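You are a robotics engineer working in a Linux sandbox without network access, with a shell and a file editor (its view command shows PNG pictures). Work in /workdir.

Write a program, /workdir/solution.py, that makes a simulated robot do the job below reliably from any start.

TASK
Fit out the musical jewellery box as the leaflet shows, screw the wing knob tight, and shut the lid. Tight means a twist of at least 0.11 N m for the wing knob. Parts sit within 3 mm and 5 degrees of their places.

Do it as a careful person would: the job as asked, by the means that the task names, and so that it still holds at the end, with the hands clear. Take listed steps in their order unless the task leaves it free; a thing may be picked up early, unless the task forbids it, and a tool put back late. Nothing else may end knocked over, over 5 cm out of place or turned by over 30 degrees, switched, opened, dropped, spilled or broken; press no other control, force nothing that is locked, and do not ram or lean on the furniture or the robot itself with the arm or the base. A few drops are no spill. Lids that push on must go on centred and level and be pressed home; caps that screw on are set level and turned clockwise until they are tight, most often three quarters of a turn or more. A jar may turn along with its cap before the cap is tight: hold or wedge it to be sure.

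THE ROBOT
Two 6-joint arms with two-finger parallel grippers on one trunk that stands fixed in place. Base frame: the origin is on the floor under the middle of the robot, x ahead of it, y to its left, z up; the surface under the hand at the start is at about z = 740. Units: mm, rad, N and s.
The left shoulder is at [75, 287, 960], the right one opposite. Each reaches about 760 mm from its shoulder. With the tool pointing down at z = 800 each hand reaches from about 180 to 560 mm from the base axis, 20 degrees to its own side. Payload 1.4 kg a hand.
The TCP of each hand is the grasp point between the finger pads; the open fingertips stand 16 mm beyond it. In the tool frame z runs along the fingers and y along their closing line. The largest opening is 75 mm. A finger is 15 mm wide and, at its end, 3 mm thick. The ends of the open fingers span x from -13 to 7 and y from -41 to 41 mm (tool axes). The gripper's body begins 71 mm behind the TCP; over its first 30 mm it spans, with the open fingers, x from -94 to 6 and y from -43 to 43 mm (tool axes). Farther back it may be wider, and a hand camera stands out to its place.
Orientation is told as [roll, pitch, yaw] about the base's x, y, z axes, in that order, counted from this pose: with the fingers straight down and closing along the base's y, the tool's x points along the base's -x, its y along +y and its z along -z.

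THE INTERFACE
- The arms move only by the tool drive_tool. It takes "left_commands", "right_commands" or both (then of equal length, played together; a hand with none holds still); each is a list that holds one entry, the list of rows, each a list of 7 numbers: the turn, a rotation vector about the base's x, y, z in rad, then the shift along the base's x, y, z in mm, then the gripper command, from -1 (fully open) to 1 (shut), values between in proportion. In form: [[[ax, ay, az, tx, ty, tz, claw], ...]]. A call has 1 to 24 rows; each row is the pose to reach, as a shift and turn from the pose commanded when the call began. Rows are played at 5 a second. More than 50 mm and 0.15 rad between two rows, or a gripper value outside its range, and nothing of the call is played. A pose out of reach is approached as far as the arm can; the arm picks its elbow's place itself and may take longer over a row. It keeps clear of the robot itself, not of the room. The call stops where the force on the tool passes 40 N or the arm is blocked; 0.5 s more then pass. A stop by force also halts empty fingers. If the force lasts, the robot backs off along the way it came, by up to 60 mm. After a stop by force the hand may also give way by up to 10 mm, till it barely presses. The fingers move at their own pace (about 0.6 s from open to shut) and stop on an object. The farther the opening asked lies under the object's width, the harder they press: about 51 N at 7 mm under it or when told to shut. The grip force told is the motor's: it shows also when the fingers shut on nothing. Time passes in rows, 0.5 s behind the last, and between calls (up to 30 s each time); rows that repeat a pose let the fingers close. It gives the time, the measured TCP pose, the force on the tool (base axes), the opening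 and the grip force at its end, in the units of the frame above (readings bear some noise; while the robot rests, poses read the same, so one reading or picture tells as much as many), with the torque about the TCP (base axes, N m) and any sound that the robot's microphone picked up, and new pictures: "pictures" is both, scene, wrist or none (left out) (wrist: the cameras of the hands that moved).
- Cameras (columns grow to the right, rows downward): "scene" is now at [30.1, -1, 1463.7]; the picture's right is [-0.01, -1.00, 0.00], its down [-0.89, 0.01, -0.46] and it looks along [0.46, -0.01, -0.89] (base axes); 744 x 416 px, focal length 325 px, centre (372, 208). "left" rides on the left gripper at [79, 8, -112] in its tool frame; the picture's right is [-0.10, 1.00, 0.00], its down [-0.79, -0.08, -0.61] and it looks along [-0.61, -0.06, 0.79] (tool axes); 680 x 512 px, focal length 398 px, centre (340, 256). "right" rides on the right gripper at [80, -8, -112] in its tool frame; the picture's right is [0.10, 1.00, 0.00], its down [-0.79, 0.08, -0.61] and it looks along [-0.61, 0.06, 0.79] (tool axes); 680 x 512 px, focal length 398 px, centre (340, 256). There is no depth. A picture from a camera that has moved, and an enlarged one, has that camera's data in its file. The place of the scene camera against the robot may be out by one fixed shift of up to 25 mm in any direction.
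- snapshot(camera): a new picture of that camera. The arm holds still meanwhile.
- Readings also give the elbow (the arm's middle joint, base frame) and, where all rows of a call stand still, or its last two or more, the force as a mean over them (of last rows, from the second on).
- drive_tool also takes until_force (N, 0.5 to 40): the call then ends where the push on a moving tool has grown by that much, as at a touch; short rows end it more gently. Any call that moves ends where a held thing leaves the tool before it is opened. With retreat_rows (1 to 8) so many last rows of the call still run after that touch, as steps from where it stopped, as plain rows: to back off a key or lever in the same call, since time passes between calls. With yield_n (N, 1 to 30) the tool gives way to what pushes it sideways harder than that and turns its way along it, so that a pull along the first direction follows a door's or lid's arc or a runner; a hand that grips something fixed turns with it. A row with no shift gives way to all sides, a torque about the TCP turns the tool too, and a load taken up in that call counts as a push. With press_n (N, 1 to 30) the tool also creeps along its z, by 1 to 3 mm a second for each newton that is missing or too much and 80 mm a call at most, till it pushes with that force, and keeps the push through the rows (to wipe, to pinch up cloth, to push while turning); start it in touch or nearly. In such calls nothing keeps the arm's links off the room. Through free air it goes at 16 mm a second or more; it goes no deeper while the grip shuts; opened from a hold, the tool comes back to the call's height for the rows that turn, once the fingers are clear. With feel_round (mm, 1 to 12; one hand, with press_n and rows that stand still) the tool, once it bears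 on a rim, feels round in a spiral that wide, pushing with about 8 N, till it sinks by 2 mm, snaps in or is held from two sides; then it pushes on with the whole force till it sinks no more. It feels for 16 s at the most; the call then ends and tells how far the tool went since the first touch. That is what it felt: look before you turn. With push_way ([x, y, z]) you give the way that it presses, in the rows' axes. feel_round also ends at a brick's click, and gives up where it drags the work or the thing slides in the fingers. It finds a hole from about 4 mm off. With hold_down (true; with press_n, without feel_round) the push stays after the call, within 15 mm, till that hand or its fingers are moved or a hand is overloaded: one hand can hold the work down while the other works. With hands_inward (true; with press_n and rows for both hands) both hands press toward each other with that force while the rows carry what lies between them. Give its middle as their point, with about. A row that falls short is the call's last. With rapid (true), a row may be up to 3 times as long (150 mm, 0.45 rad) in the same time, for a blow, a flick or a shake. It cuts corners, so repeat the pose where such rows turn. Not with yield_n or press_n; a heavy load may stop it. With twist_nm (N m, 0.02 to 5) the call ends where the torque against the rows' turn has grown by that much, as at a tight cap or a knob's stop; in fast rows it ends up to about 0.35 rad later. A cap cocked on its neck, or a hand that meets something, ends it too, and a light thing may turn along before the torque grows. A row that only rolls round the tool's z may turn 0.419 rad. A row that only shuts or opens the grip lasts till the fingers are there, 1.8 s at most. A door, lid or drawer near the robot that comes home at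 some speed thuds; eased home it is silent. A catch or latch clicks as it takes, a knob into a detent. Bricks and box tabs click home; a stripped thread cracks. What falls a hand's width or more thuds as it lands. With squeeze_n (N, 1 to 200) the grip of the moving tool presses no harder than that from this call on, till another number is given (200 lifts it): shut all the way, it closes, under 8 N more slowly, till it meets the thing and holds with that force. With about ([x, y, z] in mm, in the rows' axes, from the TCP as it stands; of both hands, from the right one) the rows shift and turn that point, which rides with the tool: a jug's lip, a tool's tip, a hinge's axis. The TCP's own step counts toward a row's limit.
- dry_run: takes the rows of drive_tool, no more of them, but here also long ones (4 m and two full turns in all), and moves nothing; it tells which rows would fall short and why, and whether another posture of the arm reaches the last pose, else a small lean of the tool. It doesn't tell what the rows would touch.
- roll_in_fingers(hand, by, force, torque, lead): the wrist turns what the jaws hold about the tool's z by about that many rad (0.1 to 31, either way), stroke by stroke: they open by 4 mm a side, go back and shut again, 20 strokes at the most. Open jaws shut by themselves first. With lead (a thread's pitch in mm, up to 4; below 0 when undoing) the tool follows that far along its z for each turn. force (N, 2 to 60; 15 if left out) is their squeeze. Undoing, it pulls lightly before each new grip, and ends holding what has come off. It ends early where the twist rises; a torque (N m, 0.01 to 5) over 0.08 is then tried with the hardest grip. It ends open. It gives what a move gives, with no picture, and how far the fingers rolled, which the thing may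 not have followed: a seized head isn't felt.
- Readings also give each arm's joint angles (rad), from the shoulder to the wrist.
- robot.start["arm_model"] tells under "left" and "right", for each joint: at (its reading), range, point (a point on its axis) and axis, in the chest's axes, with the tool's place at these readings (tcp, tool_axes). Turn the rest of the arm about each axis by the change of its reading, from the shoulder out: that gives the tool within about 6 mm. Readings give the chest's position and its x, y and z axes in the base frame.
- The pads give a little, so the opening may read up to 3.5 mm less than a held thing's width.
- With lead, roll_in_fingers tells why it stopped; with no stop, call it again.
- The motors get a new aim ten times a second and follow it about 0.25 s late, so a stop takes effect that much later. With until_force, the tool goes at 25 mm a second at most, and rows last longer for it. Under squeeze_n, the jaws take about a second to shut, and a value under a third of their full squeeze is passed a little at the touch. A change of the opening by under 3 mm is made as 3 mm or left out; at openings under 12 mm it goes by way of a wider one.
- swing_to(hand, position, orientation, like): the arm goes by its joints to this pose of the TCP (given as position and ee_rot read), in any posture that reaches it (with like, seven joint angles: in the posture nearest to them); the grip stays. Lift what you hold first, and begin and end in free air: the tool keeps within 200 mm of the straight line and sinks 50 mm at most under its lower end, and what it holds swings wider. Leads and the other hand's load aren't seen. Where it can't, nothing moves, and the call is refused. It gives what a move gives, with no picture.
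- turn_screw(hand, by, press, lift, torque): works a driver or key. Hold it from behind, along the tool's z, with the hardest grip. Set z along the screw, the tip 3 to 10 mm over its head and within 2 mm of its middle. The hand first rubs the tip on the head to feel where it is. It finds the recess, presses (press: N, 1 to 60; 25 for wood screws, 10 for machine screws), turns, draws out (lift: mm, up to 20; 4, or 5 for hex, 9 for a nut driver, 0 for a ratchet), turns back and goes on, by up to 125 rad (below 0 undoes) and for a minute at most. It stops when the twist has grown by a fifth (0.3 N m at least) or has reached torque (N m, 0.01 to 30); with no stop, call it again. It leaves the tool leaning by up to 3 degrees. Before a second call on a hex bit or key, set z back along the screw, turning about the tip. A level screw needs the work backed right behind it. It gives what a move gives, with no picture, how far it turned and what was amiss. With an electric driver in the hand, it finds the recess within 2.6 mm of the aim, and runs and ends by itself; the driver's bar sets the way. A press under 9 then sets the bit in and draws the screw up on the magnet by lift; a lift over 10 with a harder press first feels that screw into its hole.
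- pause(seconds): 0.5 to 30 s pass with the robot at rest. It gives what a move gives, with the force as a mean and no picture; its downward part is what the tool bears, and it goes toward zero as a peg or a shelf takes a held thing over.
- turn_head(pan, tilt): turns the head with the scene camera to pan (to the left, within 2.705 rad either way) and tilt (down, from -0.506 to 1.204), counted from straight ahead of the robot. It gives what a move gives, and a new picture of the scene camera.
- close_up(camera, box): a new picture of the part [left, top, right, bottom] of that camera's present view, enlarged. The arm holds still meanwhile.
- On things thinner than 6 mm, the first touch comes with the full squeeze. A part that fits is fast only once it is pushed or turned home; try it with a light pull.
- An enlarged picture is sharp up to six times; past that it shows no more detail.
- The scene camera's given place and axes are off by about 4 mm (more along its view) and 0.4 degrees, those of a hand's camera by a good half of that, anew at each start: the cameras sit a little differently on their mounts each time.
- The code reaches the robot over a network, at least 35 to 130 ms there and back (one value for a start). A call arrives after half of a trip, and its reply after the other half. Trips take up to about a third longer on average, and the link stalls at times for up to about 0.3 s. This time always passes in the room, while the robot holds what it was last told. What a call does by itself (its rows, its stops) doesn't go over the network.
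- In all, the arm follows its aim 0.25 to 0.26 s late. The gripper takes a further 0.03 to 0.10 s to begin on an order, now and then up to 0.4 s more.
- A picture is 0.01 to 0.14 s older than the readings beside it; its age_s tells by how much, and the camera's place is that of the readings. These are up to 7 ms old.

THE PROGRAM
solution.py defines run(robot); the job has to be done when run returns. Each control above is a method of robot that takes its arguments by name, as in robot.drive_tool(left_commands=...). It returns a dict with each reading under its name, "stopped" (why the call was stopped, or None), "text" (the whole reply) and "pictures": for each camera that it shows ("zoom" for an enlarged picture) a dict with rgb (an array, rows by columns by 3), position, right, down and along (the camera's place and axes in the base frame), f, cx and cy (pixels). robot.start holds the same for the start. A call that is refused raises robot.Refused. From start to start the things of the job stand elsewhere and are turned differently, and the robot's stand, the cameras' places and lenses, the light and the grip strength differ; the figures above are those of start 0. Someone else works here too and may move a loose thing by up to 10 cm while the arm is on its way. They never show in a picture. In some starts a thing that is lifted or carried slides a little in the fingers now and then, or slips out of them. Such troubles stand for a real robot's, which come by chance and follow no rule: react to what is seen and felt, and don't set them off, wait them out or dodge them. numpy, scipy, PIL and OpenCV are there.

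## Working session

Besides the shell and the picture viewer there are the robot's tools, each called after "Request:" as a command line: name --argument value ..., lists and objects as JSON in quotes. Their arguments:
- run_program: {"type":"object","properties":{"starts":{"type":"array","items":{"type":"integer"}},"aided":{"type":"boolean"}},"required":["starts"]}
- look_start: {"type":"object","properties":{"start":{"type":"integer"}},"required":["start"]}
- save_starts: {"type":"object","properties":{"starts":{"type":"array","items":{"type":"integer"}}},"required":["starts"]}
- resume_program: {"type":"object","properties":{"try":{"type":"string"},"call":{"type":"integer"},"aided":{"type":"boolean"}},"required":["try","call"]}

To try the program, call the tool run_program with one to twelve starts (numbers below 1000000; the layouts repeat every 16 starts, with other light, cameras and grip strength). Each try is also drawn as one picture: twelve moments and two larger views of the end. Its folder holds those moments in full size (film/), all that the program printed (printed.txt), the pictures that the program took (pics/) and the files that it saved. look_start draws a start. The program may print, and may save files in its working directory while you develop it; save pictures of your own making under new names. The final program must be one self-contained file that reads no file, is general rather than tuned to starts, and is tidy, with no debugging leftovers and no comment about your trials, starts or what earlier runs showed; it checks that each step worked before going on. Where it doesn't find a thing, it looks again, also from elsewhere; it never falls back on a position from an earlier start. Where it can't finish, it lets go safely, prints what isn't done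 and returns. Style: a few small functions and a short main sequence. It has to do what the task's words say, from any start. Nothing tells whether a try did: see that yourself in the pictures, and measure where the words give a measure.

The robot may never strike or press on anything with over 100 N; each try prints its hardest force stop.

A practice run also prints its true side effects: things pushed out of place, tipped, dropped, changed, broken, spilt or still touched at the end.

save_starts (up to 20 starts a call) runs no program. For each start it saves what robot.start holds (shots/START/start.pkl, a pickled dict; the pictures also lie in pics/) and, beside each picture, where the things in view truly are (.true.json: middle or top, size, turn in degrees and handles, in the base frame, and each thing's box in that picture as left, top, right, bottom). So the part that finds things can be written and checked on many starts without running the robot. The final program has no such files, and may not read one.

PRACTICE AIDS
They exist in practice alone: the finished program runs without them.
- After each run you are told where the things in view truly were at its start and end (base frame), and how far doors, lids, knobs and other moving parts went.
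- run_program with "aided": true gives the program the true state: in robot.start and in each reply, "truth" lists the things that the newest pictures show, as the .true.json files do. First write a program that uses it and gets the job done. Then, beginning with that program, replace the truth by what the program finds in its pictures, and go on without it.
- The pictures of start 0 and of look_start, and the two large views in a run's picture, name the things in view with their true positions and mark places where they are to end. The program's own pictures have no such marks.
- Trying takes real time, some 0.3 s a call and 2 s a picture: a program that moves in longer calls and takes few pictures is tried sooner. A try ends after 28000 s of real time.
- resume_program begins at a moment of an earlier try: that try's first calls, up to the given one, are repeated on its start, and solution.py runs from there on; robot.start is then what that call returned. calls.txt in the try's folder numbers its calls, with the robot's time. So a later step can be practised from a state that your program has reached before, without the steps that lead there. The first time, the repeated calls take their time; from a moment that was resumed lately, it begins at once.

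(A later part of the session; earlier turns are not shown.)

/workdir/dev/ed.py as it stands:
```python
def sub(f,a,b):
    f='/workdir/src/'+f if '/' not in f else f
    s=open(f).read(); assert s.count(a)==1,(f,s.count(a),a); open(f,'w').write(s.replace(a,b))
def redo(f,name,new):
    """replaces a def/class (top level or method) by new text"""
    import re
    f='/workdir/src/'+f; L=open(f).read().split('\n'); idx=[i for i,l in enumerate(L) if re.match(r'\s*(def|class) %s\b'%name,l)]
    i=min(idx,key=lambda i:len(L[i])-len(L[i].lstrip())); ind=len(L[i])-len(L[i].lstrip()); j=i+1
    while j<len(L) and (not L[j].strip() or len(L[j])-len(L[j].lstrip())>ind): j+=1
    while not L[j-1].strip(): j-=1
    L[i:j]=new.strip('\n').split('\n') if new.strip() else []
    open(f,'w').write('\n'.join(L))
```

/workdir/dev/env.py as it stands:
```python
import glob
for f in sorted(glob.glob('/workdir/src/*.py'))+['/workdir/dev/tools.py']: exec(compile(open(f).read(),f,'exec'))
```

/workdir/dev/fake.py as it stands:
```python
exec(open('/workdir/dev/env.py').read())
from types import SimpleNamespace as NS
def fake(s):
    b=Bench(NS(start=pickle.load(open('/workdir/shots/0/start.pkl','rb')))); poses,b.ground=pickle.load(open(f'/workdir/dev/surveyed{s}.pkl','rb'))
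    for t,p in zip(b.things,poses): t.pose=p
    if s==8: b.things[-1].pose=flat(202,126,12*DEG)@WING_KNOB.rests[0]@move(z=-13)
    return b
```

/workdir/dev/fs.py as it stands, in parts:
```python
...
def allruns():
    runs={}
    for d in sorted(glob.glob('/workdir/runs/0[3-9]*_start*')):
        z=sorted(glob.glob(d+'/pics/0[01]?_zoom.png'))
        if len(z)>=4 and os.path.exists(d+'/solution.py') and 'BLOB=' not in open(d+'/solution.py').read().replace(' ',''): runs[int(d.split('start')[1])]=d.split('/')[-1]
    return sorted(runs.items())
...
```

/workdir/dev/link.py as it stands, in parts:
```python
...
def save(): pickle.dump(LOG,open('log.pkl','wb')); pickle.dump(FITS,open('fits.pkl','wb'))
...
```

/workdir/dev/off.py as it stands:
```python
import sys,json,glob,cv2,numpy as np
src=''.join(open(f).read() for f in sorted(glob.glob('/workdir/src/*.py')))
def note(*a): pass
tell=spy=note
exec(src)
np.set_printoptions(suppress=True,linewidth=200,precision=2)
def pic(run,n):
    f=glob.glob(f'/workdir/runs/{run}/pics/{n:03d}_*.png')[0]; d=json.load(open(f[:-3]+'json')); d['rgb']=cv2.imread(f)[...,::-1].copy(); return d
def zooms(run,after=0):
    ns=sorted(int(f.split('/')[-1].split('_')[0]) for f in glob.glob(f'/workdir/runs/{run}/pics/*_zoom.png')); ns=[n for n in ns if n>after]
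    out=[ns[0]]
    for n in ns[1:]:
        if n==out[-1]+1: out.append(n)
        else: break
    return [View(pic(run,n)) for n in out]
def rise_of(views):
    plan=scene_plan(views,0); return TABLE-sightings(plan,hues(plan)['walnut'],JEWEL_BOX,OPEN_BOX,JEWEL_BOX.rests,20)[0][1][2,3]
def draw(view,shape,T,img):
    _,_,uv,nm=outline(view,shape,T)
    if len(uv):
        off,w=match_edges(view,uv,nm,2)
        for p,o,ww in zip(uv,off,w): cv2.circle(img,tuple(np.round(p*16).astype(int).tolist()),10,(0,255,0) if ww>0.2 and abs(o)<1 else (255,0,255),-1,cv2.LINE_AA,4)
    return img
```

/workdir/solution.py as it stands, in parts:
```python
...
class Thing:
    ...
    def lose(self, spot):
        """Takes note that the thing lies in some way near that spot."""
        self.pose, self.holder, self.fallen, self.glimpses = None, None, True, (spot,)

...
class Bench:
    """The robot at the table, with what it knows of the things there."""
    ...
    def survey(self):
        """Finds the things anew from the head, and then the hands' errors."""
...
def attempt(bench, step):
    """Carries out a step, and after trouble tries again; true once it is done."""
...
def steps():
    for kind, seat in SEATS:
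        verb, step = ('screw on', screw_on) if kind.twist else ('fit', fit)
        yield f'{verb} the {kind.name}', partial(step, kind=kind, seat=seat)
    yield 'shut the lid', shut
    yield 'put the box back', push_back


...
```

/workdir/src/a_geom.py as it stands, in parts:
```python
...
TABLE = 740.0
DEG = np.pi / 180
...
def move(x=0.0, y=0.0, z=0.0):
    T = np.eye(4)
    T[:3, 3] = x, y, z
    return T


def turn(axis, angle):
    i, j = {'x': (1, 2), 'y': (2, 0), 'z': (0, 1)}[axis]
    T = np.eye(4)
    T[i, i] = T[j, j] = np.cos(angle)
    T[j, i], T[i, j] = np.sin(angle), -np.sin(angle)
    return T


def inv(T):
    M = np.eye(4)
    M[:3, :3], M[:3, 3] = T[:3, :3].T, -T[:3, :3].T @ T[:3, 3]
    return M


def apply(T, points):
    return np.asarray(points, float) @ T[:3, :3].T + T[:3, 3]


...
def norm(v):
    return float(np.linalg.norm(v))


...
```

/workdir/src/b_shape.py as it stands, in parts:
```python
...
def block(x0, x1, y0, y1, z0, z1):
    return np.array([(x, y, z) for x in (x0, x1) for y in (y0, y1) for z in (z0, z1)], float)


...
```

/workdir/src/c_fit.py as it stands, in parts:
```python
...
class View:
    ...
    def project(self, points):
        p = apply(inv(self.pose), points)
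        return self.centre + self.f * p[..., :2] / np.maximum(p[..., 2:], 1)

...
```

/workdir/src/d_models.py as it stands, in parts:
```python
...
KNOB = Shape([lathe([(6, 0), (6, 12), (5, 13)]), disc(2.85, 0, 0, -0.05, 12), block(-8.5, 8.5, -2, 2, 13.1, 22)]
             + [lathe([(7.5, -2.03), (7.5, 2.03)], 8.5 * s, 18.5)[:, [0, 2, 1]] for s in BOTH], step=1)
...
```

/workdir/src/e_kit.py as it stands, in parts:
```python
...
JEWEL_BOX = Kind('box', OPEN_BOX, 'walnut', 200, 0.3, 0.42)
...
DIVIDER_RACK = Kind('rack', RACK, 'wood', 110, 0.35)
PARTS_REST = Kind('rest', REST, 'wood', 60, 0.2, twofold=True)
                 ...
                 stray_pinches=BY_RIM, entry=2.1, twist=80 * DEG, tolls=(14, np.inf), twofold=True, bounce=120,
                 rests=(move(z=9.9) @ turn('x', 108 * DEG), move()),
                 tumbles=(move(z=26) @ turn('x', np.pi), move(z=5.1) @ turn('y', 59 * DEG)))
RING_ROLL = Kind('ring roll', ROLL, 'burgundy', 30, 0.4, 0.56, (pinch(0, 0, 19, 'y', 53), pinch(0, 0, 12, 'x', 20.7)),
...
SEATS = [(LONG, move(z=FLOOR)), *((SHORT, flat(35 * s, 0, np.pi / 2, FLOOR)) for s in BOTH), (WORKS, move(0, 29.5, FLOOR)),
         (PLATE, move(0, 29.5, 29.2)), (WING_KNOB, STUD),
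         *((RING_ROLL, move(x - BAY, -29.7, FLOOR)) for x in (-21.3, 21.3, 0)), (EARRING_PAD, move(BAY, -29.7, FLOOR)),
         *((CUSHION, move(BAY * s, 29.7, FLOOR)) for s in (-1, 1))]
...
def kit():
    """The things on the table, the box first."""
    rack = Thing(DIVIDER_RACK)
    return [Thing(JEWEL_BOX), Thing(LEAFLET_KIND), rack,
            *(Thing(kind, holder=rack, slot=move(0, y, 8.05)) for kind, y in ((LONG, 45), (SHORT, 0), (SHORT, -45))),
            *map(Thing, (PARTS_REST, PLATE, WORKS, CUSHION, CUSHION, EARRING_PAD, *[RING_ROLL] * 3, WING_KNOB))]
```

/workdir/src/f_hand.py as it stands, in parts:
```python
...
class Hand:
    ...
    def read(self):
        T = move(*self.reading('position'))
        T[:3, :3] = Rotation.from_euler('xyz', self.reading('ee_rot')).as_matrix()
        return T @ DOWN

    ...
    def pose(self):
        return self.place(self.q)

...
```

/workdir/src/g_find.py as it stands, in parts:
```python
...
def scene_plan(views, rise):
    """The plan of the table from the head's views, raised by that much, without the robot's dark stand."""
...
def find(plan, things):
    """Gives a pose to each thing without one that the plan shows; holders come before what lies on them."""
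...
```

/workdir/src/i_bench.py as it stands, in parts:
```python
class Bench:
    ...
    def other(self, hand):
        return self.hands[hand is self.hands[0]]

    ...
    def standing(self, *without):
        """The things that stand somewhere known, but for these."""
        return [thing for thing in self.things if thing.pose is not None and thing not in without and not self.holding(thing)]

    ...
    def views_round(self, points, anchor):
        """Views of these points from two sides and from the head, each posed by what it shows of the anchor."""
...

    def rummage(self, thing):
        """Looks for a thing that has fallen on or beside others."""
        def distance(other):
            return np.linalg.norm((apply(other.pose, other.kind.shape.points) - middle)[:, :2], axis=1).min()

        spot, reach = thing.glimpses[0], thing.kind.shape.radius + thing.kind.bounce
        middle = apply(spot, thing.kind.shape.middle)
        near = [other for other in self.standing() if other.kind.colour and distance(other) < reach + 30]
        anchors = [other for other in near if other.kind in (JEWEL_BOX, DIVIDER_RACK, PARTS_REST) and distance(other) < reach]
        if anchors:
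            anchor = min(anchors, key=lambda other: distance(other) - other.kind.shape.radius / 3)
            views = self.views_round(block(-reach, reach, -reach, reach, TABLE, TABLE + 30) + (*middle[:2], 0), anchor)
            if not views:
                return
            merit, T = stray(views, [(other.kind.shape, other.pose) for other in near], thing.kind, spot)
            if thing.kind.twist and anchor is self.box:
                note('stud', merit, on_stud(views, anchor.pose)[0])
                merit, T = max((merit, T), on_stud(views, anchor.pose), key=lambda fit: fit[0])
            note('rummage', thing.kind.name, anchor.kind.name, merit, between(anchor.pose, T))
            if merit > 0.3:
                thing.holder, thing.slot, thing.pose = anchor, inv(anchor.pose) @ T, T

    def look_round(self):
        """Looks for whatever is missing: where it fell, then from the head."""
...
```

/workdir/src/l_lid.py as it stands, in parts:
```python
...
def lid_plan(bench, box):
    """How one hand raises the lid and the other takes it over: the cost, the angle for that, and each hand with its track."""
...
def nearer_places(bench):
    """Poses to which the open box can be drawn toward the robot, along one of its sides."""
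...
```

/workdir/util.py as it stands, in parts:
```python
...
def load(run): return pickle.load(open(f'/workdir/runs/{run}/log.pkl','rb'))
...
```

```bash
cd /workdir; cat > /tmp/k3.py <<'EOF'
exec(open('/workdir/dev/fake.py').read())
def note(*a): pass
for s,p in ((8,(320,-60)),(8,(500,-100)),(12,(500,-60)),(13,(380,-240))):
    b=fake(s); print(s,p,[(t.kind.name,apply(inv(t.pose),(*p,740)).round()[:2]) for t in b.standing() if norm(t.pose[:2,3]-p)<t.kind.shape.radius*0.9 and t.kind.colour][:3])
for s in (11,12,4):
    b=fake(s); B=b.box.pose
    for kind,seat in SEATS:
        t=next(t for t in b.things if t.kind is kind and t.holder is not b.box); t.holder,t.slot,t.pose=b.box,seat,B@seat
    t0=time.time(); p=lid_plan(b,B); print(s,round(p[0],1),p[1:] and (round(p[1]/DEG),p[2].side,p[3](np.pi)[0][:3,3].round()),'%.0fs'%(time.time()-t0),flush=True)
    if s==11 and p[1:]:
        b.box.failures+=((p[2],p[3](np.pi)[0]),)
        p=lid_plan(b,B); print(' again',round(p[0],1),p[1:] and (round(p[1]/DEG),p[2].side,p[3](np.pi)[0][:3,3].round()),flush=True)
EOF
cat > /tmp/k4.py <<'EOF'
import sys; sys.argv=sys.argv[:1]
exec(open('/workdir/dev/fs.py').read())
import pickle
for s,run in allruns()[-14:]:
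    v=zooms(run); r=pickle.load(open(f'/tmp/rise_{s}.pkl','rb')); plan=scene_plan(v,r); th=kit(); find(plan,th); k=th[-1]; a=k.pose
    k.pose=None; k.fallen=True; find(plan,th)
    print(s,None if a is None else a[:3,2].round(2),None if k.pose is None else (k.pose[:3,2].round(2), None if a is None else (k.pose-a)[:3,3].round(1)),flush=True)
EOF
(OMP_NUM_THREADS=1 timeout 560 python3 /tmp/k3.py > /tmp/a0 2>&1 & OMP_NUM_THREADS=1 timeout 560 python3 /tmp/k4.py >/tmp/a1 2>&1; wait); cat /tmp/a0 /tmp/a1
```

```text
8 (320, -60) [('box', array([ 3., 44.]))]
8 (500, -100) []
12 (500, -60) [('box', array([-81.,  41.]))]
13 (380, -240) [('box', array([90., 75.]))]
11 inf [] 4s
12 9.6 (140, 'right', array([108., 179.,  32.])) 8s
4 inf [] 4s
166 [-0.94 -0.11 -0.31] (array([-0.94, -0.11, -0.31]), array([0., 0., 0.]))
168 None (array([-0.  ,  0.86,  0.52]), None)
170 [ 0.83 -0.46 -0.31] (array([ 0.83, -0.46, -0.31]), array([0., 0., 0.]))
171 [-0.6  -0.74 -0.31] (array([-0.6 , -0.74, -0.31]), array([0., 0., 0.]))
172 [ 0.16  0.94 -0.31] (array([ 0.16,  0.94, -0.31]), array([0., 0., 0.]))
173 [-0.18 -0.93 -0.31] (array([-0.2 , -0.94, -0.27]), array([ 0.4,  0. , -0.8]))
174 [-0.87 -0.38 -0.31] (array([-0.87, -0.38, -0.31]), array([0., 0., 0.]))
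175 [-0.17  0.94 -0.31] (array([-0.17,  0.94, -0.31]), array([0., 0., 0.]))
176 [ 0.36 -0.88 -0.31] (array([ 0.36, -0.88, -0.31]), array([0., 0., 0.]))
177 [-0.66 -0.68 -0.31] (array([-0.67, -0.69, -0.27]), array([ 0.2, -0. , -0.7]))
178 [-0.24 -0.92 -0.31] (array([-0.3 , -0.92, -0.27]), array([ 1. , -0.3, -0.7]))
179 [-0.34  0.89 -0.31] (array([-0.35,  0.9 , -0.27]), array([ 0.3, -0.1, -0.9]))
180 [-0.59  0.74 -0.31] (array([-0.59,  0.76, -0.27]), array([ 0. , -0.1, -0.9]))
181 [-0.24  0.92 -0.31] (array([-0.27,  0.92, -0.27]), array([ 0.8,  0.3, -0.9]))
```

```bash
cd /workdir; cat > /tmp/k5.py <<'EOF'
import sys; sys.argv=sys.argv[:1]
exec(open('/workdir/dev/fs.py').read())
import pickle
for s,run in allruns():
    if s not in (168,8,88,72,136,156): continue
    v=zooms(run); r=pickle.load(open(f'/tmp/rise_{s}.pkl','rb')); plan=scene_plan(v,r); th=kit(); known=find(plan,th); k=th[-1]
    k.pose=None; k.fallen=True; k.glimpses=(); find(plan,th)
    print(s,None if k.pose is None else (k.pose[:3,3].round(),k.pose[:3,2].round(2)),[g[:2,3].round() for g in k.glimpses],flush=True)
    if s==168:
        img=plan.rgb[...,::-1].copy(); draw(plan,KNOB,k.pose,img); u=plan.project(k.pose[None,:3,3])[0].astype(int); cv2.circle(img,tuple(u.tolist()),40,(0,0,255),1); cv2.imwrite('/tmp/p.png',img)
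EOF
sed 's#/workdir/src/#/workdir/old/src_059/#' dev/env.py > /tmp/env_old.py; sed 's#/workdir/dev/env.py#/tmp/env_old.py#' dev/fake.py > /tmp/fake_old.py
cat > /tmp/k6.py <<'EOF'
import sys
exec(open(sys.argv[1]).read())
def note(*a): pass
for s in (11,4):
    b=fake(s); B=b.box.pose
    for kind,seat in SEATS:
        t=next(t for t in b.things if t.kind is kind and t.holder is not b.box); t.holder,t.slot,t.pose=b.box,seat,B@seat
    print(s,[round(float(lid_plan(b,T)[0]),1) for T in [B]+nearer_places(b)],flush=True)
EOF
(OMP_NUM_THREADS=1 timeout 560 python3 /tmp/k5.py > /tmp/a0 2>&1 & (OMP_NUM_THREADS=1 timeout 270 python3 /tmp/k6.py /tmp/fake_old.py;OMP_NUM_THREADS=1 timeout 270 python3 /tmp/k6.py dev/fake.py) >/tmp/a1 2>&1; wait); cat /tmp/a0 /tmp/a1
```

```text
8 (array([560., -12., 745.]), array([ 0.86, -0.  ,  0.52])) [array([560., -12.]), array([396., 475.])]
72 (array([523., -10., 745.]), array([ 0.86, -0.  ,  0.52])) [array([523., -10.]), array([172., 144.])]
88 None [array([395., 491.]), array([523., 103.])]
136 None [array([541.,  -9.]), array([515., 101.]), array([ 546., -284.])]
156 None [array([563., 276.])]
168 (array([393., 481., 745.]), array([-0.  ,  0.86,  0.52])) [array([393., 481.]), array([549.,  11.])]
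11 [inf, 17.5, 12.3, 9.2, 7.6]
4 [inf, inf, 10.8, 8.8, 8.1, 7.2]
11 [inf, 17.5, 12.3, 9.2, 7.6]
4 [inf, inf, 10.8, 8.8, 8.1, 7.2]
```

View /tmp/p.png

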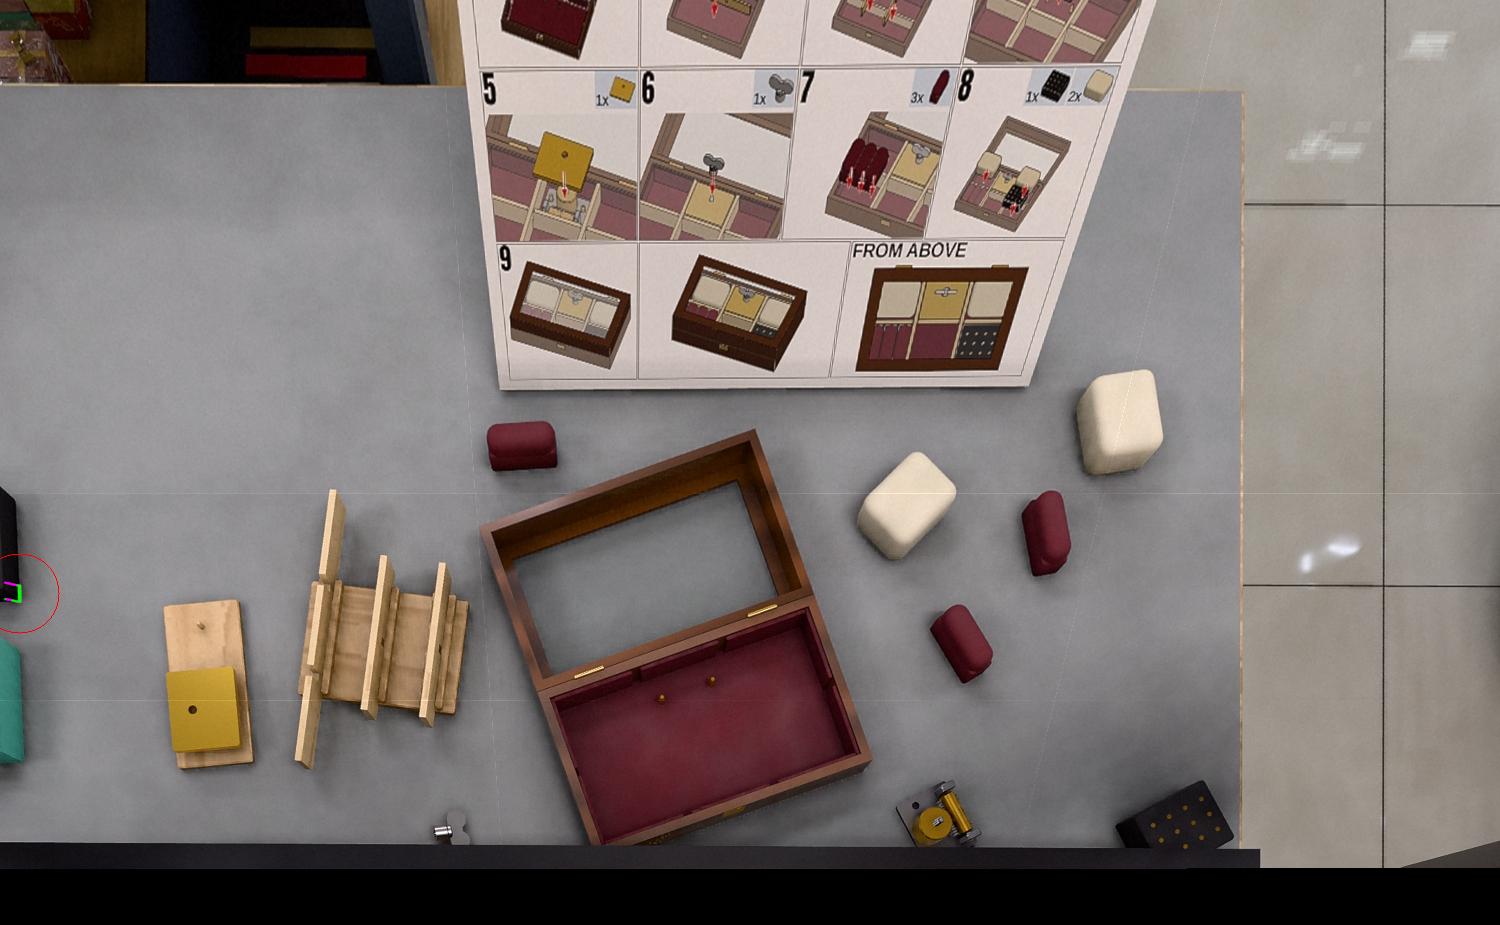

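```bash
cd /workdir; cat > /tmp/e.py <<'EOF'
exec(open('/workdir/dev/ed.py').read())
sub('e_kit.py',"""                 rests=(move(z=9.9) @ turn('x', 108 * DEG), move()),
                 tumbles=(move(z=26) @ turn('x', np.pi), move(z=5.1) @ turn('y', 59 * DEG)))""","""                 rests=(move(z=9.9) @ turn('x', 108 * DEG), move()), tumbles=(move(z=26) @ turn('x', np.pi),))""")
EOF
python3 /tmp/e.py; sed -i 's/if s==168:/if s==168 and k.pose is not None:/' /tmp/k5.py; OMP_NUM_THREADS=1 timeout 560 python3 /tmp/k5.py
```

```text
8 None [array([399., 488.])]
72 (array([172., 144., 746.]), array([ 0.26, -0.97,  0.  ])) [array([172., 144.])]
88 None [array([395., 491.])]
136 None [array([441., 511.]), array([ 563., -179.])]
156 None [array([563., 276.])]
168 None [array([394., 490.]), array([455., 510.])]
```

```bash
cd /workdir; grep -n "def distance" -A8 src/b_shape.py; cat build.sh; ls dev; cat dev/_inj.py dev/_s1.py; cat dev/tools.py | head -60; awk 'NR>=560 && NR<=700' runs/059_start172/calls.txt | awk '{printf "%s:%s ", $1, substr($4,1,2)}'
```

```text
79:    def distance(self, points):
80-        """How far the nearest of the points lies outside the shape, up to 12 mm."""
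81-        points = points.T.copy()
82-        near = points[:, ((points > self.low[:, None] - 12) & (points < self.high[:, None] + 12)).all(0)]
83-        return min(12, *((p[:, :3] @ near + p[:, 3:]).max(0).min() for p in self.planes)) if near.size else 12
84-
85-    def edges(self, eye):
86-        """The numbers of the edge points that show from eye."""
87-        sight = eye - self.points
#!/bin/bash
cd /workdir; cat src/*.py dev/link.py "$@" > solution.py; python3 -c "import ast;ast.parse(open('/workdir/solution.py').read())"
_blob.py
_inj.py
_lid.py
_rake.py
_s1.py
_s2.py
_s3.py
_six.py
_soft.py
aims.py
an2.py
base0.py
base1.py
blob.py
c_box.py
c_box2.py
c_err.py
c_grip.py
c_parts.py
chk.py
ckb.py
dp.py
dq.py
dv.py
e1.py
e10.py
e11.py
e12.py
e13.py
e14.py
e15.py
e16.py
e17.py
e18.py
e19.py
e2.py
e3.py
e4.py
e5.py
e6.py
e7.py
e8.py
e9.py
ed.py
env.py
f.py
fake.py
fg.py
fh.py
fs.py
jl.py
kc.py
kin0.py
kin1.py
kn.py
kp.py
l.py
layouts.pkl
layouts.py
link.py
mk.py
mon.py
off.py
p.py
pitch.py
pk.py
plot.py
rf.py
slips.py
sm.sh
st.py
strip.py
surveyed.pkl
surveyed0.pkl
surveyed1.pkl
surveyed10.pkl
surveyed11.pkl
surveyed12.pkl
surveyed13.pkl
surveyed14.pkl
surveyed15.pkl
surveyed2.pkl
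surveyed3.pkl
surveyed4.pkl
surveyed5.pkl
surveyed6.pkl
surveyed7.pkl
surveyed8.pkl
surveyed9.pkl
sv.py
th.py
tools.py
tr.py
tt.py
undef.py
x1.py

ARM=[None]
_drive=Hand.drive
def _inj(s,poses,**o):
    a=ARM[0]
    if a and s.load and s.load.kind is a['kind']:
        b=a['b']; seat=b.box.pose@a['seat']
        a.setdefault('z0',(s.pose@s.held)[2,3]); a.setdefault('d0',norm((s.pose@s.held-seat)[:2,3]))
        for k,T in enumerate(poses):
            P=s.pose@inv(s.read)@T@s.held; d=norm((P-seat)[:2,3])
            if (a['mode']=='lift' and P[2,3]-a['z0']>35+28*a['u'] or a['mode']=='carry' and d<a['d0']*(0.15+0.6*a['u'])
                    or a['mode']=='box' and d<20+55*a['u'] and s.width<6
                    or a['mode']=='seat' and d<12 and (P-seat)[2,3]<a['kind'].entry+12+25*a['u']):
                ARM[0]=None; _drive(s,poses[:k+1],**o)
                thing,s.load=s.load,None
                note('INJECT',a['mode'],thing.kind.name,(s.pose@s.held)[:3,3].round())
                s.grip(min(75,s.gap+14)); s.grip(s.gap-14)
                thing.lose(s.pose@s.held); raise Trouble(f'the {thing.kind.name} has slipped out (injected)')
    return _drive(s,poses,**o)
Hand.drive=_inj
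def run(robot):
    rng=np.random.default_rng(int(robot.start['pictures']['scene']['rgb'].sum()))
    b=Bench(robot); todo=list(enumerate(steps())); left=[]
    todo,drops=script(robot,rng,todo)
    print('drops',drops)
    try:
        for k,(name,step) in todo:
            checkpoint(b,str(k)); note('STEP',name)
            ARM[0]=dict(b=b,kind=SEATS[k][0],seat=SEATS[k][1],mode=drops[k],u=rng.random()) if k in drops else None
            if not attempt(b,step):
                left.append(name); note('GAVE UP',name); attempt(b,stand_clear)
                if k<6: break
            save()
        ARM[0]=None; attempt(b,stand_clear); print('left:',left)
    finally: save()
TRIES=4
def script(robot,rng,todo):
    if norm(np.array(truth(robot.start,'jewellery box')[0]['centre'][:2])-(521,61))<9: return [todo[9]],{}
    ks=sorted(rng.choice([0,1,2,3,4],2,replace=False).tolist())
    return todo[:5],{k:str(rng.choice(['lift','lift','carry','seat'])) for k in ks}
import sys,glob,pickle,os,time
sys.path.insert(0,'/workdir')
from PIL import Image, ImageDraw
from util import grid,load,pics
def overlay(view,items,scale=1,color=None):
    img=cv2.resize(view.rgb,None,fx=scale,fy=scale,interpolation=cv2.INTER_CUBIC).copy()
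    for shape,T in items:
        _,_,uv,nm=outline(view,shape,T)
        if not len(uv): continue
        off,w=match_edges(view,uv,nm,2)
        for p,o,ww in zip(uv,off,w):
            c=color or ((0,255,0) if ww>0.2 and abs(o)<1 else (255,0,255))
            cv2.circle(img,tuple(np.round(((p+.5)*scale-.5)*16).astype(int).tolist()),12,c,-1,cv2.LINE_AA,4)
    return Image.fromarray(img)
def toolpose(st,h):
    T=move(*st[h+'_position']); T[:3,:3]=Rotation.from_euler('xyz',st[h+'_ee_rot']).as_matrix(); return T@DOWN
def calibrate(build,par,free,groups,rounds=(4,3,3,2,2),step=2.0,crease=35,spread=(50,50,50,.2,.2,.2)):
    """groups: list of [views,T]; refines the named dimensions together with the poses"""
    from scipy.optimize import least_squares
    par=dict(par)
    for reach in rounds:
        S=Shape(build(**par),step,crease); obs=[]
        for g in groups:
            if len(g)==2: g+=[g[1].copy(),spread]
            g[1]=refine(g[0],S,g[1],g[3],(reach,reach),prior=g[2])[0]
            o=[]
            for v in g[0]:
                idx,_,uv,nm=outline(v,S,g[1])
                if not len(uv): continue
                off,w=match_edges(v,uv,nm,reach); o.append((v,idx,uv+nm*off[:,None],nm,np.sqrt(w)))
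            obs.append(o)
        def res(x):
            C=np.vstack(build(**{**par,**dict(zip(free,x))})); P=C[S.ends[:,0]]*(1-S.share)+C[S.ends[:,1]]*S.share
            out=[(x[:len(free)]-x0[:len(free)])*0.5]
            for k,(g,o) in enumerate(zip(groups,obs)):
                d=x[len(free)+6*k:][:6]; T=nudge(g[1],d); out.append(np.repeat(between(g[2],T)/np.array(g[3])/10,100))
                out+=[((v.project(apply(T,P[idx]))-q)*nm).sum(1)*w for v,idx,q,nm,w in o]
            return np.concatenate(out)
        x0=np.r_[[par[f] for f in free],np.zeros(6*len(groups))]
        s=least_squares(res,x0,loss='cauchy',f_scale=0.25*reach,max_nfev=8,x_scale='jac')
        par.update(zip(free,s.x))
        for k,g in enumerate(groups): g[1]=nudge(g[1],s.x[len(free)+6*k:][:6])
    print({k:round(float(v),2) for k,v in par.items()},'rms',np.median(np.abs(s.fun)).round(2))
    return par
np.set_printoptions(suppress=True,linewidth=200,precision=2)
def dd(d): return np.r_[d[:3],d[3:]/DEG].round(2)

def note(*a): pass

def refit(run,k):
    F=pickle.load(open(f'/workdir/runs/{run}/fits.pkl','rb'))[k]; rgb=cv2.imdecode(F['rgb'],1); P=F['pose']
    v=View(dict(rgb=rgb,f=F['f'],cx=F['centre'][0]+.5,cy=F['centre'][1]+.5,position=P[:3,3],right=P[:3,0],down=P[:3,1],along=P[:3,2]))
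    v.mask=np.unpackbits(F['mask'])[:v.mask.size].reshape(v.mask.shape)>0; v.blockers=[(Shape(b,50),M,m) for b,M,m in F['blockers']]
    return v,F
560:dr 561:dr 562:dr 563:dr 564:sn 565:dr 566:sn 567:dr 568:dr 569:dr 570:dr 571:dr 572:dr 573:dr 574:dr 575:dr 576:dr 577:dr 578:sn 579:dr 580:sn 581:dr 582:dr 583:dr 584:dr 585:dr 586:dr 587:dr 588:dr 589:dr 590:dr 591:dr 592:dr 593:dr 594:dr 595:sn 596:dr 597:dr 598:sn 599:dr 600:dr 601:dr 602:dr 603:dr 604:dr 605:dr 606:dr 607:dr 608:dr 609:dr 610:dr 611:dr 612:dr 613:dr 614:dr 615:dr 616:sn 617:dr 618:dr 619:dr 620:sn 621:dr 622:tu 623:cl 624:dr 625:dr 626:dr 627:sn 628:dr 629:sn 630:dr 631:dr 632:dr 633:dr 634:dr 635:dr 636:dr 637:sn 638:dr 639:dr 640:dr 641:dr 642:dr 643:dr 644:dr 645:dr 646:dr 647:dr 648:sn 649:dr 650:dr 651:sn 652:dr 653:dr 654:sn 655:dr 656:dr 657:dr 658:dr 659:dr 660:dr 661:dr 662:dr 663:sn 664:dr 665:dr 666:dr 667:dr 668:sn 669:dr 670:dr 671:dr 672:dr 673:dr 674:sn 675:dr 676:sn 677:dr 678:dr 679:dr 680:dr 681:dr 682:dr 683:sn 684:dr 685:dr 686:dr 687:dr 688:dr 689:dr 690:dr 691:dr 692:dr 693:dr 694:dr 695:sw 696:dr 697:dr 698:sn 699:dr 700:dr 
```

```bash
cd /workdir; cat > /tmp/e.py <<'EOF'
exec(open('/workdir/dev/ed.py').read())
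sub('i_bench.py',"""    def rummage(self, thing):
        \"\"\"Looks for a thing that has fallen on or beside others.\"\"\"
        def distance(other):
            return np.linalg.norm((apply(other.pose, other.kind.shape.points) - middle)[:, :2], axis=1).min()

        spot, reach = thing.glimpses[0], thing.kind.shape.radius + thing.kind.bounce
        middle = apply(spot, thing.kind.shape.middle)
        near = [other for other in self.standing() if other.kind.colour and distance(other) < reach + 30]
        anchors = [other for other in near if other.kind in (JEWEL_BOX, DIVIDER_RACK, PARTS_REST) and distance(other) < reach]
        if anchors:
            anchor = min(anchors, key=lambda other: distance(other) - other.kind.shape.radius / 3)
            views = self.views_round(block(-reach, reach, -reach, reach, TABLE, TABLE + 30) + (*middle[:2], 0), anchor)
            if not views:
                return
""","""    def rummage(self, thing):
        \"\"\"Looks for a thing that has fallen on or beside others.\"\"\"
        def distance(other, T):
            return np.linalg.norm((apply(other.pose, other.kind.shape.points) - apply(T, shape.middle))[:, :2], axis=1).min()

        spot, shape = thing.glimpses[0], thing.kind.shape
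        reach, (x, y, _) = shape.radius + thing.kind.bounce, apply(spot, shape.middle)
        near = [other for other in self.standing() if other.kind.colour and distance(other, spot) < reach + 30]
        anchors = [other for other in near if other.kind in (JEWEL_BOX, DIVIDER_RACK, PARTS_REST) and distance(other, spot) < reach]
        anchor = min(anchors, key=lambda other: distance(other, spot) - other.kind.shape.radius / 3, default=None)
        views = anchor and self.views_round(block(x - reach, x + reach, y - reach, y + reach, TABLE, TABLE + 30), anchor)
        if views:
""")
sub('i_bench.py',"""            if merit > 0.3:
                thing.holder, thing.slot, thing.pose = anchor, inv(anchor.pose) @ T, T
""","""            if merit > 0.3:
                thing.holder = anchor if distance(anchor, T) < shape.radius + 45 else None
                thing.slot, thing.pose = inv(anchor.pose) @ T, T
""")
EOF
python3 /tmp/e.py; sed -n 1,110p src/f_hand.py; cat dev/link.py; awk 'NR>=700 && NR<=822' runs/059_start172/calls.txt | awk '{printf "%s:%s ", $1, substr($4,1,2)}'
```

```text
class Trouble(Exception):
    """A step went wrong, and things may no longer be where they were."""


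class Link:
    """The robot, with its latest readings and its hands."""

    def __init__(self, robot):
        self.robot, self.state = robot, robot.start
        self.hands = [Hand(self, side) for side in SIDE]

    def call(self, name, **arguments):
        try:
            reply = getattr(self.robot, name)(**arguments)
        except self.robot.Refused as refusal:
            raise Trouble(f'{name} was refused: {refusal}')
        if 'left_position' in reply:
            self.state = reply
        for hand in self.hands if reply.get('stopped') else ():  # a stop leaves both hands commanded to where they are
            hand.aim = hand.read
        return reply


class Hand:
    """One arm with its camera.

    The joints stick and give, so they are aimed past their goals. The tool lies off its readings; what
    the camera shows of that is kept as an offset of the wrist's joints and a shift."""

    def __init__(self, link, side):
        self.link, self.side = link, side
        self.aim, self.in_step, self.claw, self.learnt = self.read, True, -1.0, False
        self.offset, self.shift, self.jolt = np.zeros(6), np.zeros(3), np.array([JOLT, JOLT])
        self.mount = inv(self.read) @ View(link.state['pictures'][side]).pose
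        self.load = self.held = None  # the thing in the fingers and its pose in the tool frame
        self.grasped, self.width = None, 0.0  # that pose as it was meant, and the width that is pinched

    def reading(self, name):
        return self.link.state[f'{self.side}_{name}']

    @property
    def read(self):
        T = move(*self.reading('position'))
        T[:3, :3] = Rotation.from_euler('xyz', self.reading('ee_rot')).as_matrix()
        return T @ DOWN

    @property
    def q(self):
        return joints(self.side, self.read)

    @property
    def gap(self):
        return self.reading('finger_gap')

    @property
    def pose(self):
        return self.place(self.q)

    @property
    def form(self):
        """The shape of the load, which may be squashed between the fingers."""
        kind = self.load.kind
        return squashed(kind.shape, abs(self.held[1, :3]).argmax(), round(self.gap / self.width, 2) if kind.squeeze == SOFT else 1)

    def place(self, q):
        return move(*self.shift) @ forward(self.side, q + self.offset)

    def solve(self, T):
        return joints(self.side, move(*-self.shift) @ T) - self.offset

    def correct(self, T):
        """Takes note that the tool truly is at T."""
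        q = self.q
        self.offset[3:] = np.array(wrist_angles(self.side, SIDE[self.side] * q[0], T)) - q[3:] - (q[1] + q[2], 0, 0)
        self.shift += T[:3, 3] - self.pose[:3, 3]

    def resync(self):
        """After a move that was cut short, agrees with the robot again on the commanded pose; needs free air."""
        if not self.in_step:
            self.aim = self.read
            self.link.call('swing_to', hand=self.side, position=self.reading('position'), orientation=self.reading('ee_rot'))
            self.in_step = True

    def drive(self, poses, **options):
        """One call that takes the tool through these commanded poses."""
        rows = [[*np.roll(between(self.aim, T), 3).tolist(), self.claw] for T in poses]
        reply = self.link.call('drive_tool', **{f'{self.side}_commands': [rows]}, **options)
        fault = reply['stopped'] or next((reply[key] for key in reply if 'out of reach' in key), None)
        self.aim, self.in_step = (self.read, False) if fault else (poses[-1], self.in_step)
        gone = 'left the tool' in str(fault)
        if self.load and (gone or self.gap < 0.5 * self.width):
            thing, self.load = self.load, None
            thing.lose(self.pose @ self.held)
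            raise Trouble(f'the {thing.kind.name} has slipped out')
        if fault and not gone:
            raise Trouble(f'a move was cut short: {fault}')

    def play(self, aims):
        """Takes the arm through these aims for its joints."""
        poses = [off_stand(forward(self.side, np.clip(q, LOW + 0.005, HIGH - 0.005)), self.gap) for q in aims]
        while poses:
            rows = [self.aim]
            while poses and len(rows) < 25:
                d = between(rows[-1], poses[0])
                n = int(max(norm(d[:3]) / 48, norm(d[3:]) / 0.145)) + 1
                rows.append(nudge(rows[-1], d / n) if n > 1 else poses.pop(0))
            self.drive(rows[1:])



import pickle, time, sys
np.set_printoptions(suppress=True,linewidth=200,precision=2)
LOG=[]; TAG=[None]; NOTES=open('notes.txt','w'); STATE=[None]; TRUTH={}
def dd(d): return np.r_[d[:3],d[3:]/DEG].round(1)
def note(*a):
    f=lambda x: ' '.join('%.1f'%v for v in dd(x)).join('[]') if isinstance(x,np.ndarray) and x.shape==(6,) else '%.2f'%x if isinstance(x,float) else str(x)
    print('%d %.0fs'%(len(LOG),STATE[0]['time'] if STATE[0] else 0),*map(f,a),file=NOTES,flush=True)
_call=Link.call
def _logged(s,name,**kw):
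    try: r=_call(s,name,**kw)
    except Trouble as t: note('REFUSED',t); raise
    STATE[0]=s.state
    if r.get('sound'): note('SOUND',r['sound'])
    if r.get('stopped'): note('STOPPED',r['stopped'])
    LOG.append(dict(name=name,kw=kw,r={k:v for k,v in r.items() if k!='pictures'})); return r
Link.call=_logged
FITS=[]
_locate=locate
def locate(view,shape,T,spread,reach,*a,**k):
    out=_locate(view,shape,T,spread,reach,*a,**k)
    img=view.rgb.copy(); img[~view.mask]=img[~view.mask]//2+60
    _,_,uv,nm=outline(view,shape,out[0])
    if len(uv):
        off,w=match_edges(view,uv,nm,2)
        for p,o,ww in zip(uv,off,w): cv2.circle(img,tuple(np.round(p*16).astype(int).tolist()),14,(0,255,0) if ww>0.2 and abs(o)<1 else (255,0,255),-1,cv2.LINE_AA,4)
    cv2.imwrite('fit%03d_%d.jpg'%(len(LOG),len(FITS)),img[...,::-1])
    FITS.append(dict(n=len(LOG),rgb=cv2.imencode('.png',view.rgb)[1],f=view.f,centre=view.centre,pose=view.pose,mask=np.packbits(view.mask),solids=shape.solids,T=T,spread=spread,reach=reach,out=out,blockers=[(b.solids,M,m) for b,M,m in view.blockers]))
    return out
def save(): pickle.dump(LOG,open('log.pkl','wb')); pickle.dump(FITS,open('fits.pkl','wb'))
def truth(r,name):
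    t=r.get('truth',[]); t=t['things'] if isinstance(t,dict) else t
    return [x for x in t if x['name']==name]

SKIP=(); CK={}; BASE=[0]
def checkpoint(b,tag):
    CK[tag]=dict(n=len(LOG)+BASE[0],rise=b.rise,ground=b.ground,things=[dict(pose=t.pose,slot=t.slot,fallen=t.fallen,lookout=t.lookout and (t.lookout[0].side,t.lookout[1]),holder=t.holder and b.things.index(t.holder)) for t in b.things],
        hands=[{**{k:v for k,v in vars(h).items() if k not in('link','load','form')},'load':h.load and b.things.index(h.load)} for h in b.hands])
    note('CHECKPOINT',tag,CK[tag]['n']); pickle.dump(CK,open('ck.pkl','wb'))
def restore(robot,blob):
    import base64,zlib
    cks=pickle.loads(zlib.decompress(base64.b64decode(blob))); b=Bench.__new__(Bench); b.link=Link(robot); b.things=kit(); b.box=b.things[0]; c=cks
    b.rise,b.ground,BASE[0]=c['rise'],c['ground'],c['n']; b.hands=[]; b.home=None
    for t,d in zip(b.things,c['things']): vars(t).update(d); t.holder=None if d['holder'] is None else b.things[d['holder']]
    for d in c['hands']:
        h=Hand.__new__(Hand); h.jolt=np.array([JOLT,JOLT]); d.pop('form',0); vars(h).update(d); h.link=b.link; h.load=None if d['load'] is None else b.things[d['load']]; b.hands.append(h)
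    for t in b.things: t.lookout=t.lookout and (b.hands[t.lookout[0]=='right'],t.lookout[1])
    return b
NM={'box':'jewellery box','rack':'divider rack','rest':'parts rest','movement':'music movement','cover':'movement cover','pillow':'watch pillow'}
def tell(b,thing):
    if 'truth' not in b.link.robot.start: return
    hand=min(b.hands,key=lambda h:abs(h.pose[1,3]))
    r=b.link.call('snapshot',camera=hand.side); bx=truth(r,'jewellery box')
    if thing is None:
        note('TRUTH lid',[t.get('now') for t in truth(r,'jewellery box glass lid')],[(t['centre'],t['yaw']) for t in bx]); return
    for t in truth(r,NM.get(thing.kind.name,thing.kind.name)):
        if bx:
            B=flat(*bx[0]['centre'][:2],bx[0]['yaw']*DEG); p=apply(inv(B),t['centre'])
            if norm(p[:2]-thing.slot[:2,3])<15: note('TRUTH',t['name'],p.round(1),round((t['yaw']-bx[0]['yaw']+45)%90-45),{k:v for k,v in t.items() if k not in('name','size','box','centre','yaw')})
def run(robot,first=0,last=99):
    b=restore(robot,BLOB) if 'BLOB' in globals() else Bench(robot); todo=list(enumerate(steps()))[FIRST if 'BLOB' in globals() else first:last]; todo=[t for t in todo if t[0] not in SKIP]
    try:
        while todo:
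            checkpoint(b,str(todo[0][0])); note('STEP',todo[0][1][0])
            if not attempt(b,todo[0][1][1]): break
            todo.pop(0); save()
        attempt(b,stand_clear); print('left:',[t[1][0] for t in todo])
    finally: save()
def spy(b,hand,tag):
    if 'truth' not in b.link.robot.start: return
    r=b.link.call('snapshot',camera=hand.side); bx=truth(r,'jewellery box')
    if bx:
        B=inv(flat(*bx[0]['centre'][:2],bx[0]['yaw']*DEG))
        note('SPY',tag,[(n[-5:],apply(B,t['centre']).round(1)[:2].tolist(),t['yaw'],t.get('foot_top_z')) for n in('wing knob',) for t in truth(r,n)])
_stray=stray
def stray(views,known,kind,spot):
    pk=lambda v: dict(rgb=cv2.imencode('.png',v.rgb)[1],f=v.f,centre=v.centre,pose=v.pose,mask=np.packbits(v.mask),blockers=[(b.solids,M,m) for b,M,m in v.blockers])
    d=dict(views=[pk(v) for v in views],known=[(sh.solids,T) for sh,T in known],kind=kind.name,spot=spot,truth=[l['r'].get('truth') for l in LOG[-12:]])
    t0=time.time(); out=_stray(views,known,kind,spot); note('stray took',time.time()-t0)
    pickle.dump(dict(d,out=out),open('stray%03d.pkl'%len(LOG),'wb'))
    ims=[]
    for v in views:
        img=v.rgb.copy(); v.mask=np.ones_like(v.mask)
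        for p in outline(v,kind.shape,out[1])[2] if out[0] else []: cv2.circle(img,tuple(np.round(p*16).astype(int).tolist()),14,(0,255,0),-1,cv2.LINE_AA,4)
        ims.append(cv2.resize(img,(int(img.shape[1]*512/img.shape[0]),512)))
    if ims: cv2.imwrite('stray%03d.jpg'%len(LOG),np.hstack(ims)[...,::-1])
    return out
700:dr 701:dr 702:sn 703:dr 704:dr 705:tu 706:cl 707:cl 708:cl 709:cl 710:cl 711:cl 712:cl 713:cl 714:cl 715:dr 716:dr 717:dr 718:sn 719:dr 720:dr 721:dr 722:dr 723:sn 724:dr 725:dr 726:dr 727:sn 728:dr 729:dr 730:dr 731:sn 732:dr 733:dr 734:tu 735:cl 736:cl 737:cl 738:cl 739:cl 740:cl 741:cl 742:cl 743:cl 744:dr 745:dr 746:dr 747:sn 748:dr 749:dr 750:dr 751:dr 752:sn 753:dr 754:dr 755:dr 756:sn 757:dr 758:dr 759:dr 760:sn 761:dr 762:dr 763:tu 764:cl 765:cl 766:cl 767:cl 768:cl 769:cl 770:cl 771:cl 772:cl 773:dr 774:dr 775:dr 776:sn 777:dr 778:dr 779:dr 780:dr 781:sn 782:dr 783:dr 784:dr 785:sn 786:dr 787:dr 788:dr 789:sn 790:dr 791:dr 792:tu 793:cl 794:cl 795:cl 796:cl 797:cl 798:cl 799:cl 800:cl 801:cl 802:dr 803:dr 804:dr 805:sn 806:dr 807:dr 808:dr 809:dr 810:sn 811:dr 812:dr 813:dr 814:sn 815:dr 816:dr 817:dr 818:sn 819:dr 820:dr 821:tu 822:cl 
```

```bash
cd /workdir; cp solution.py /tmp/prev_solution.py; cmp solution.py old/final_059.py && echo same; cat > dev/_r172.py <<'EOF'

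class _Wrap:
    def __init__(s,robot,start): s._r,s.start=robot,start
    def __getattr__(s,k): return getattr(s._r,k)
def run(robot):
    st=dict(robot.drive_tool(left_commands=[[[0,0,0,0,0,0,-1]]*3],right_commands=[[[0,0,0,0,0,0,-1]]*3]))
    st['pictures']={h:robot.snapshot(camera=h)['pictures'][h] for h in ('left','right')}
    b=Bench(_Wrap(robot,st))
    for h in b.hands: h.in_step=False
    for kind,seat in SEATS[:5]:
        t=next(t for t in b.things if t.kind is kind and t.holder is not b.box); t.holder,t.slot=b.box,seat
    try:
        b.survey()
        b.things[-1].lose(move(515,250,800))
        ok=attempt(b,list(steps())[5][1]); attempt(b,stand_clear); print('ok',ok)
    finally: save()
EOF
./build.sh dev/_r172.py; python3 -c "import solution"
```

```text
same
```

Request:
resume_program --try "059_start172" --call 714

```text
start 172: the program ran to its end; ended at 1635 s after 368 calls; force stops 0; side effects: none; picture: runs/060_start172/film.png
truly, at the start (base frame, mm): jewellery box middle [467.0, -139.0, 757.0], turned -92.0 degrees; long divider middle [463.0, 117.0, 761.0], turned 14.0 degrees; short divider middle [474.0, 73.0, 761.0], turned 14.0 degrees; short divider middle [485.0, 29.0, 761.0], turned 14.0 degrees; music movement middle [321.0, -269.0, 757.0], turned -96.0 degrees; movement cover middle [389.0, 207.0, 756.0], turned 16.0 degrees; ring roll middle [498.0, -335.0, 757.0], turned -169.0 degrees; ring roll middle [450.0, -343.0, 757.0], turned 164.0 degrees; ring roll middle [486.0, -561.0, 757.0], turned -78.0 degrees; watch pillow middle [593.0, -336.0, 757.0], turned -16.0 degrees; watch pillow middle [308.0, -406.0, 757.0], turned -128.0 degrees; earring pad middle [513.0, -429.0, 755.0], turned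 -147.0 degrees; wing knob middle [564.0, 293.0, 746.0], turned 170.0 degrees; card drawer middle [388.0, 404.0, 755.0], turned -87.0 degrees; card drawer middle [388.0, 515.0, 755.0], turned -94.0 degrees; brooch pad middle [520.0, 405.0, 751.0], turned -87.0 degrees
truly, at the end (base frame, mm): jewellery box middle [466.0, -126.0, 757.0], turned -111.0 degrees; long divider middle [465.0, -126.0, 759.0], turned -111.0 degrees; short divider middle [478.0, -93.0, 759.0], turned -21.0 degrees; short divider middle [453.0, -159.0, 759.0], turned -21.0 degrees; music movement middle [493.0, -137.0, 763.0], turned -112.0 degrees; movement cover middle [492.0, -137.0, 771.0], turned -112.0 degrees; ring roll middle [498.0, -335.0, 757.0], turned -169.0 degrees; ring roll middle [450.0, -343.0, 757.0], turned 164.0 degrees; ring roll middle [486.0, -561.0, 757.0], turned -78.0 degrees; watch pillow middle [593.0, -336.0, 757.0], turned -16.0 degrees; watch pillow middle [308.0, -406.0, 757.0], turned -128.0 degrees; earring pad middle [513.0, -429.0, 755.0], turned -147.0 degrees; wing knob middle [500.0, -140.0, 787.0], turned -166.0 degrees; card drawer middle [388.0, 515.0, 755.0], turned -94.0 degrees; card drawer middle [388.0, 404.0, 755.0], turned -87.0 degrees; drawer chest case middle [493.0, 685.0, 785.0], turned -90.0 degrees
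truly, parts that move: jewellery box glass lid turns from 0 (shut) to 180 (open) degrees: 180 at the start, 180 to 180 on the way, 180 at the end
ok True
```

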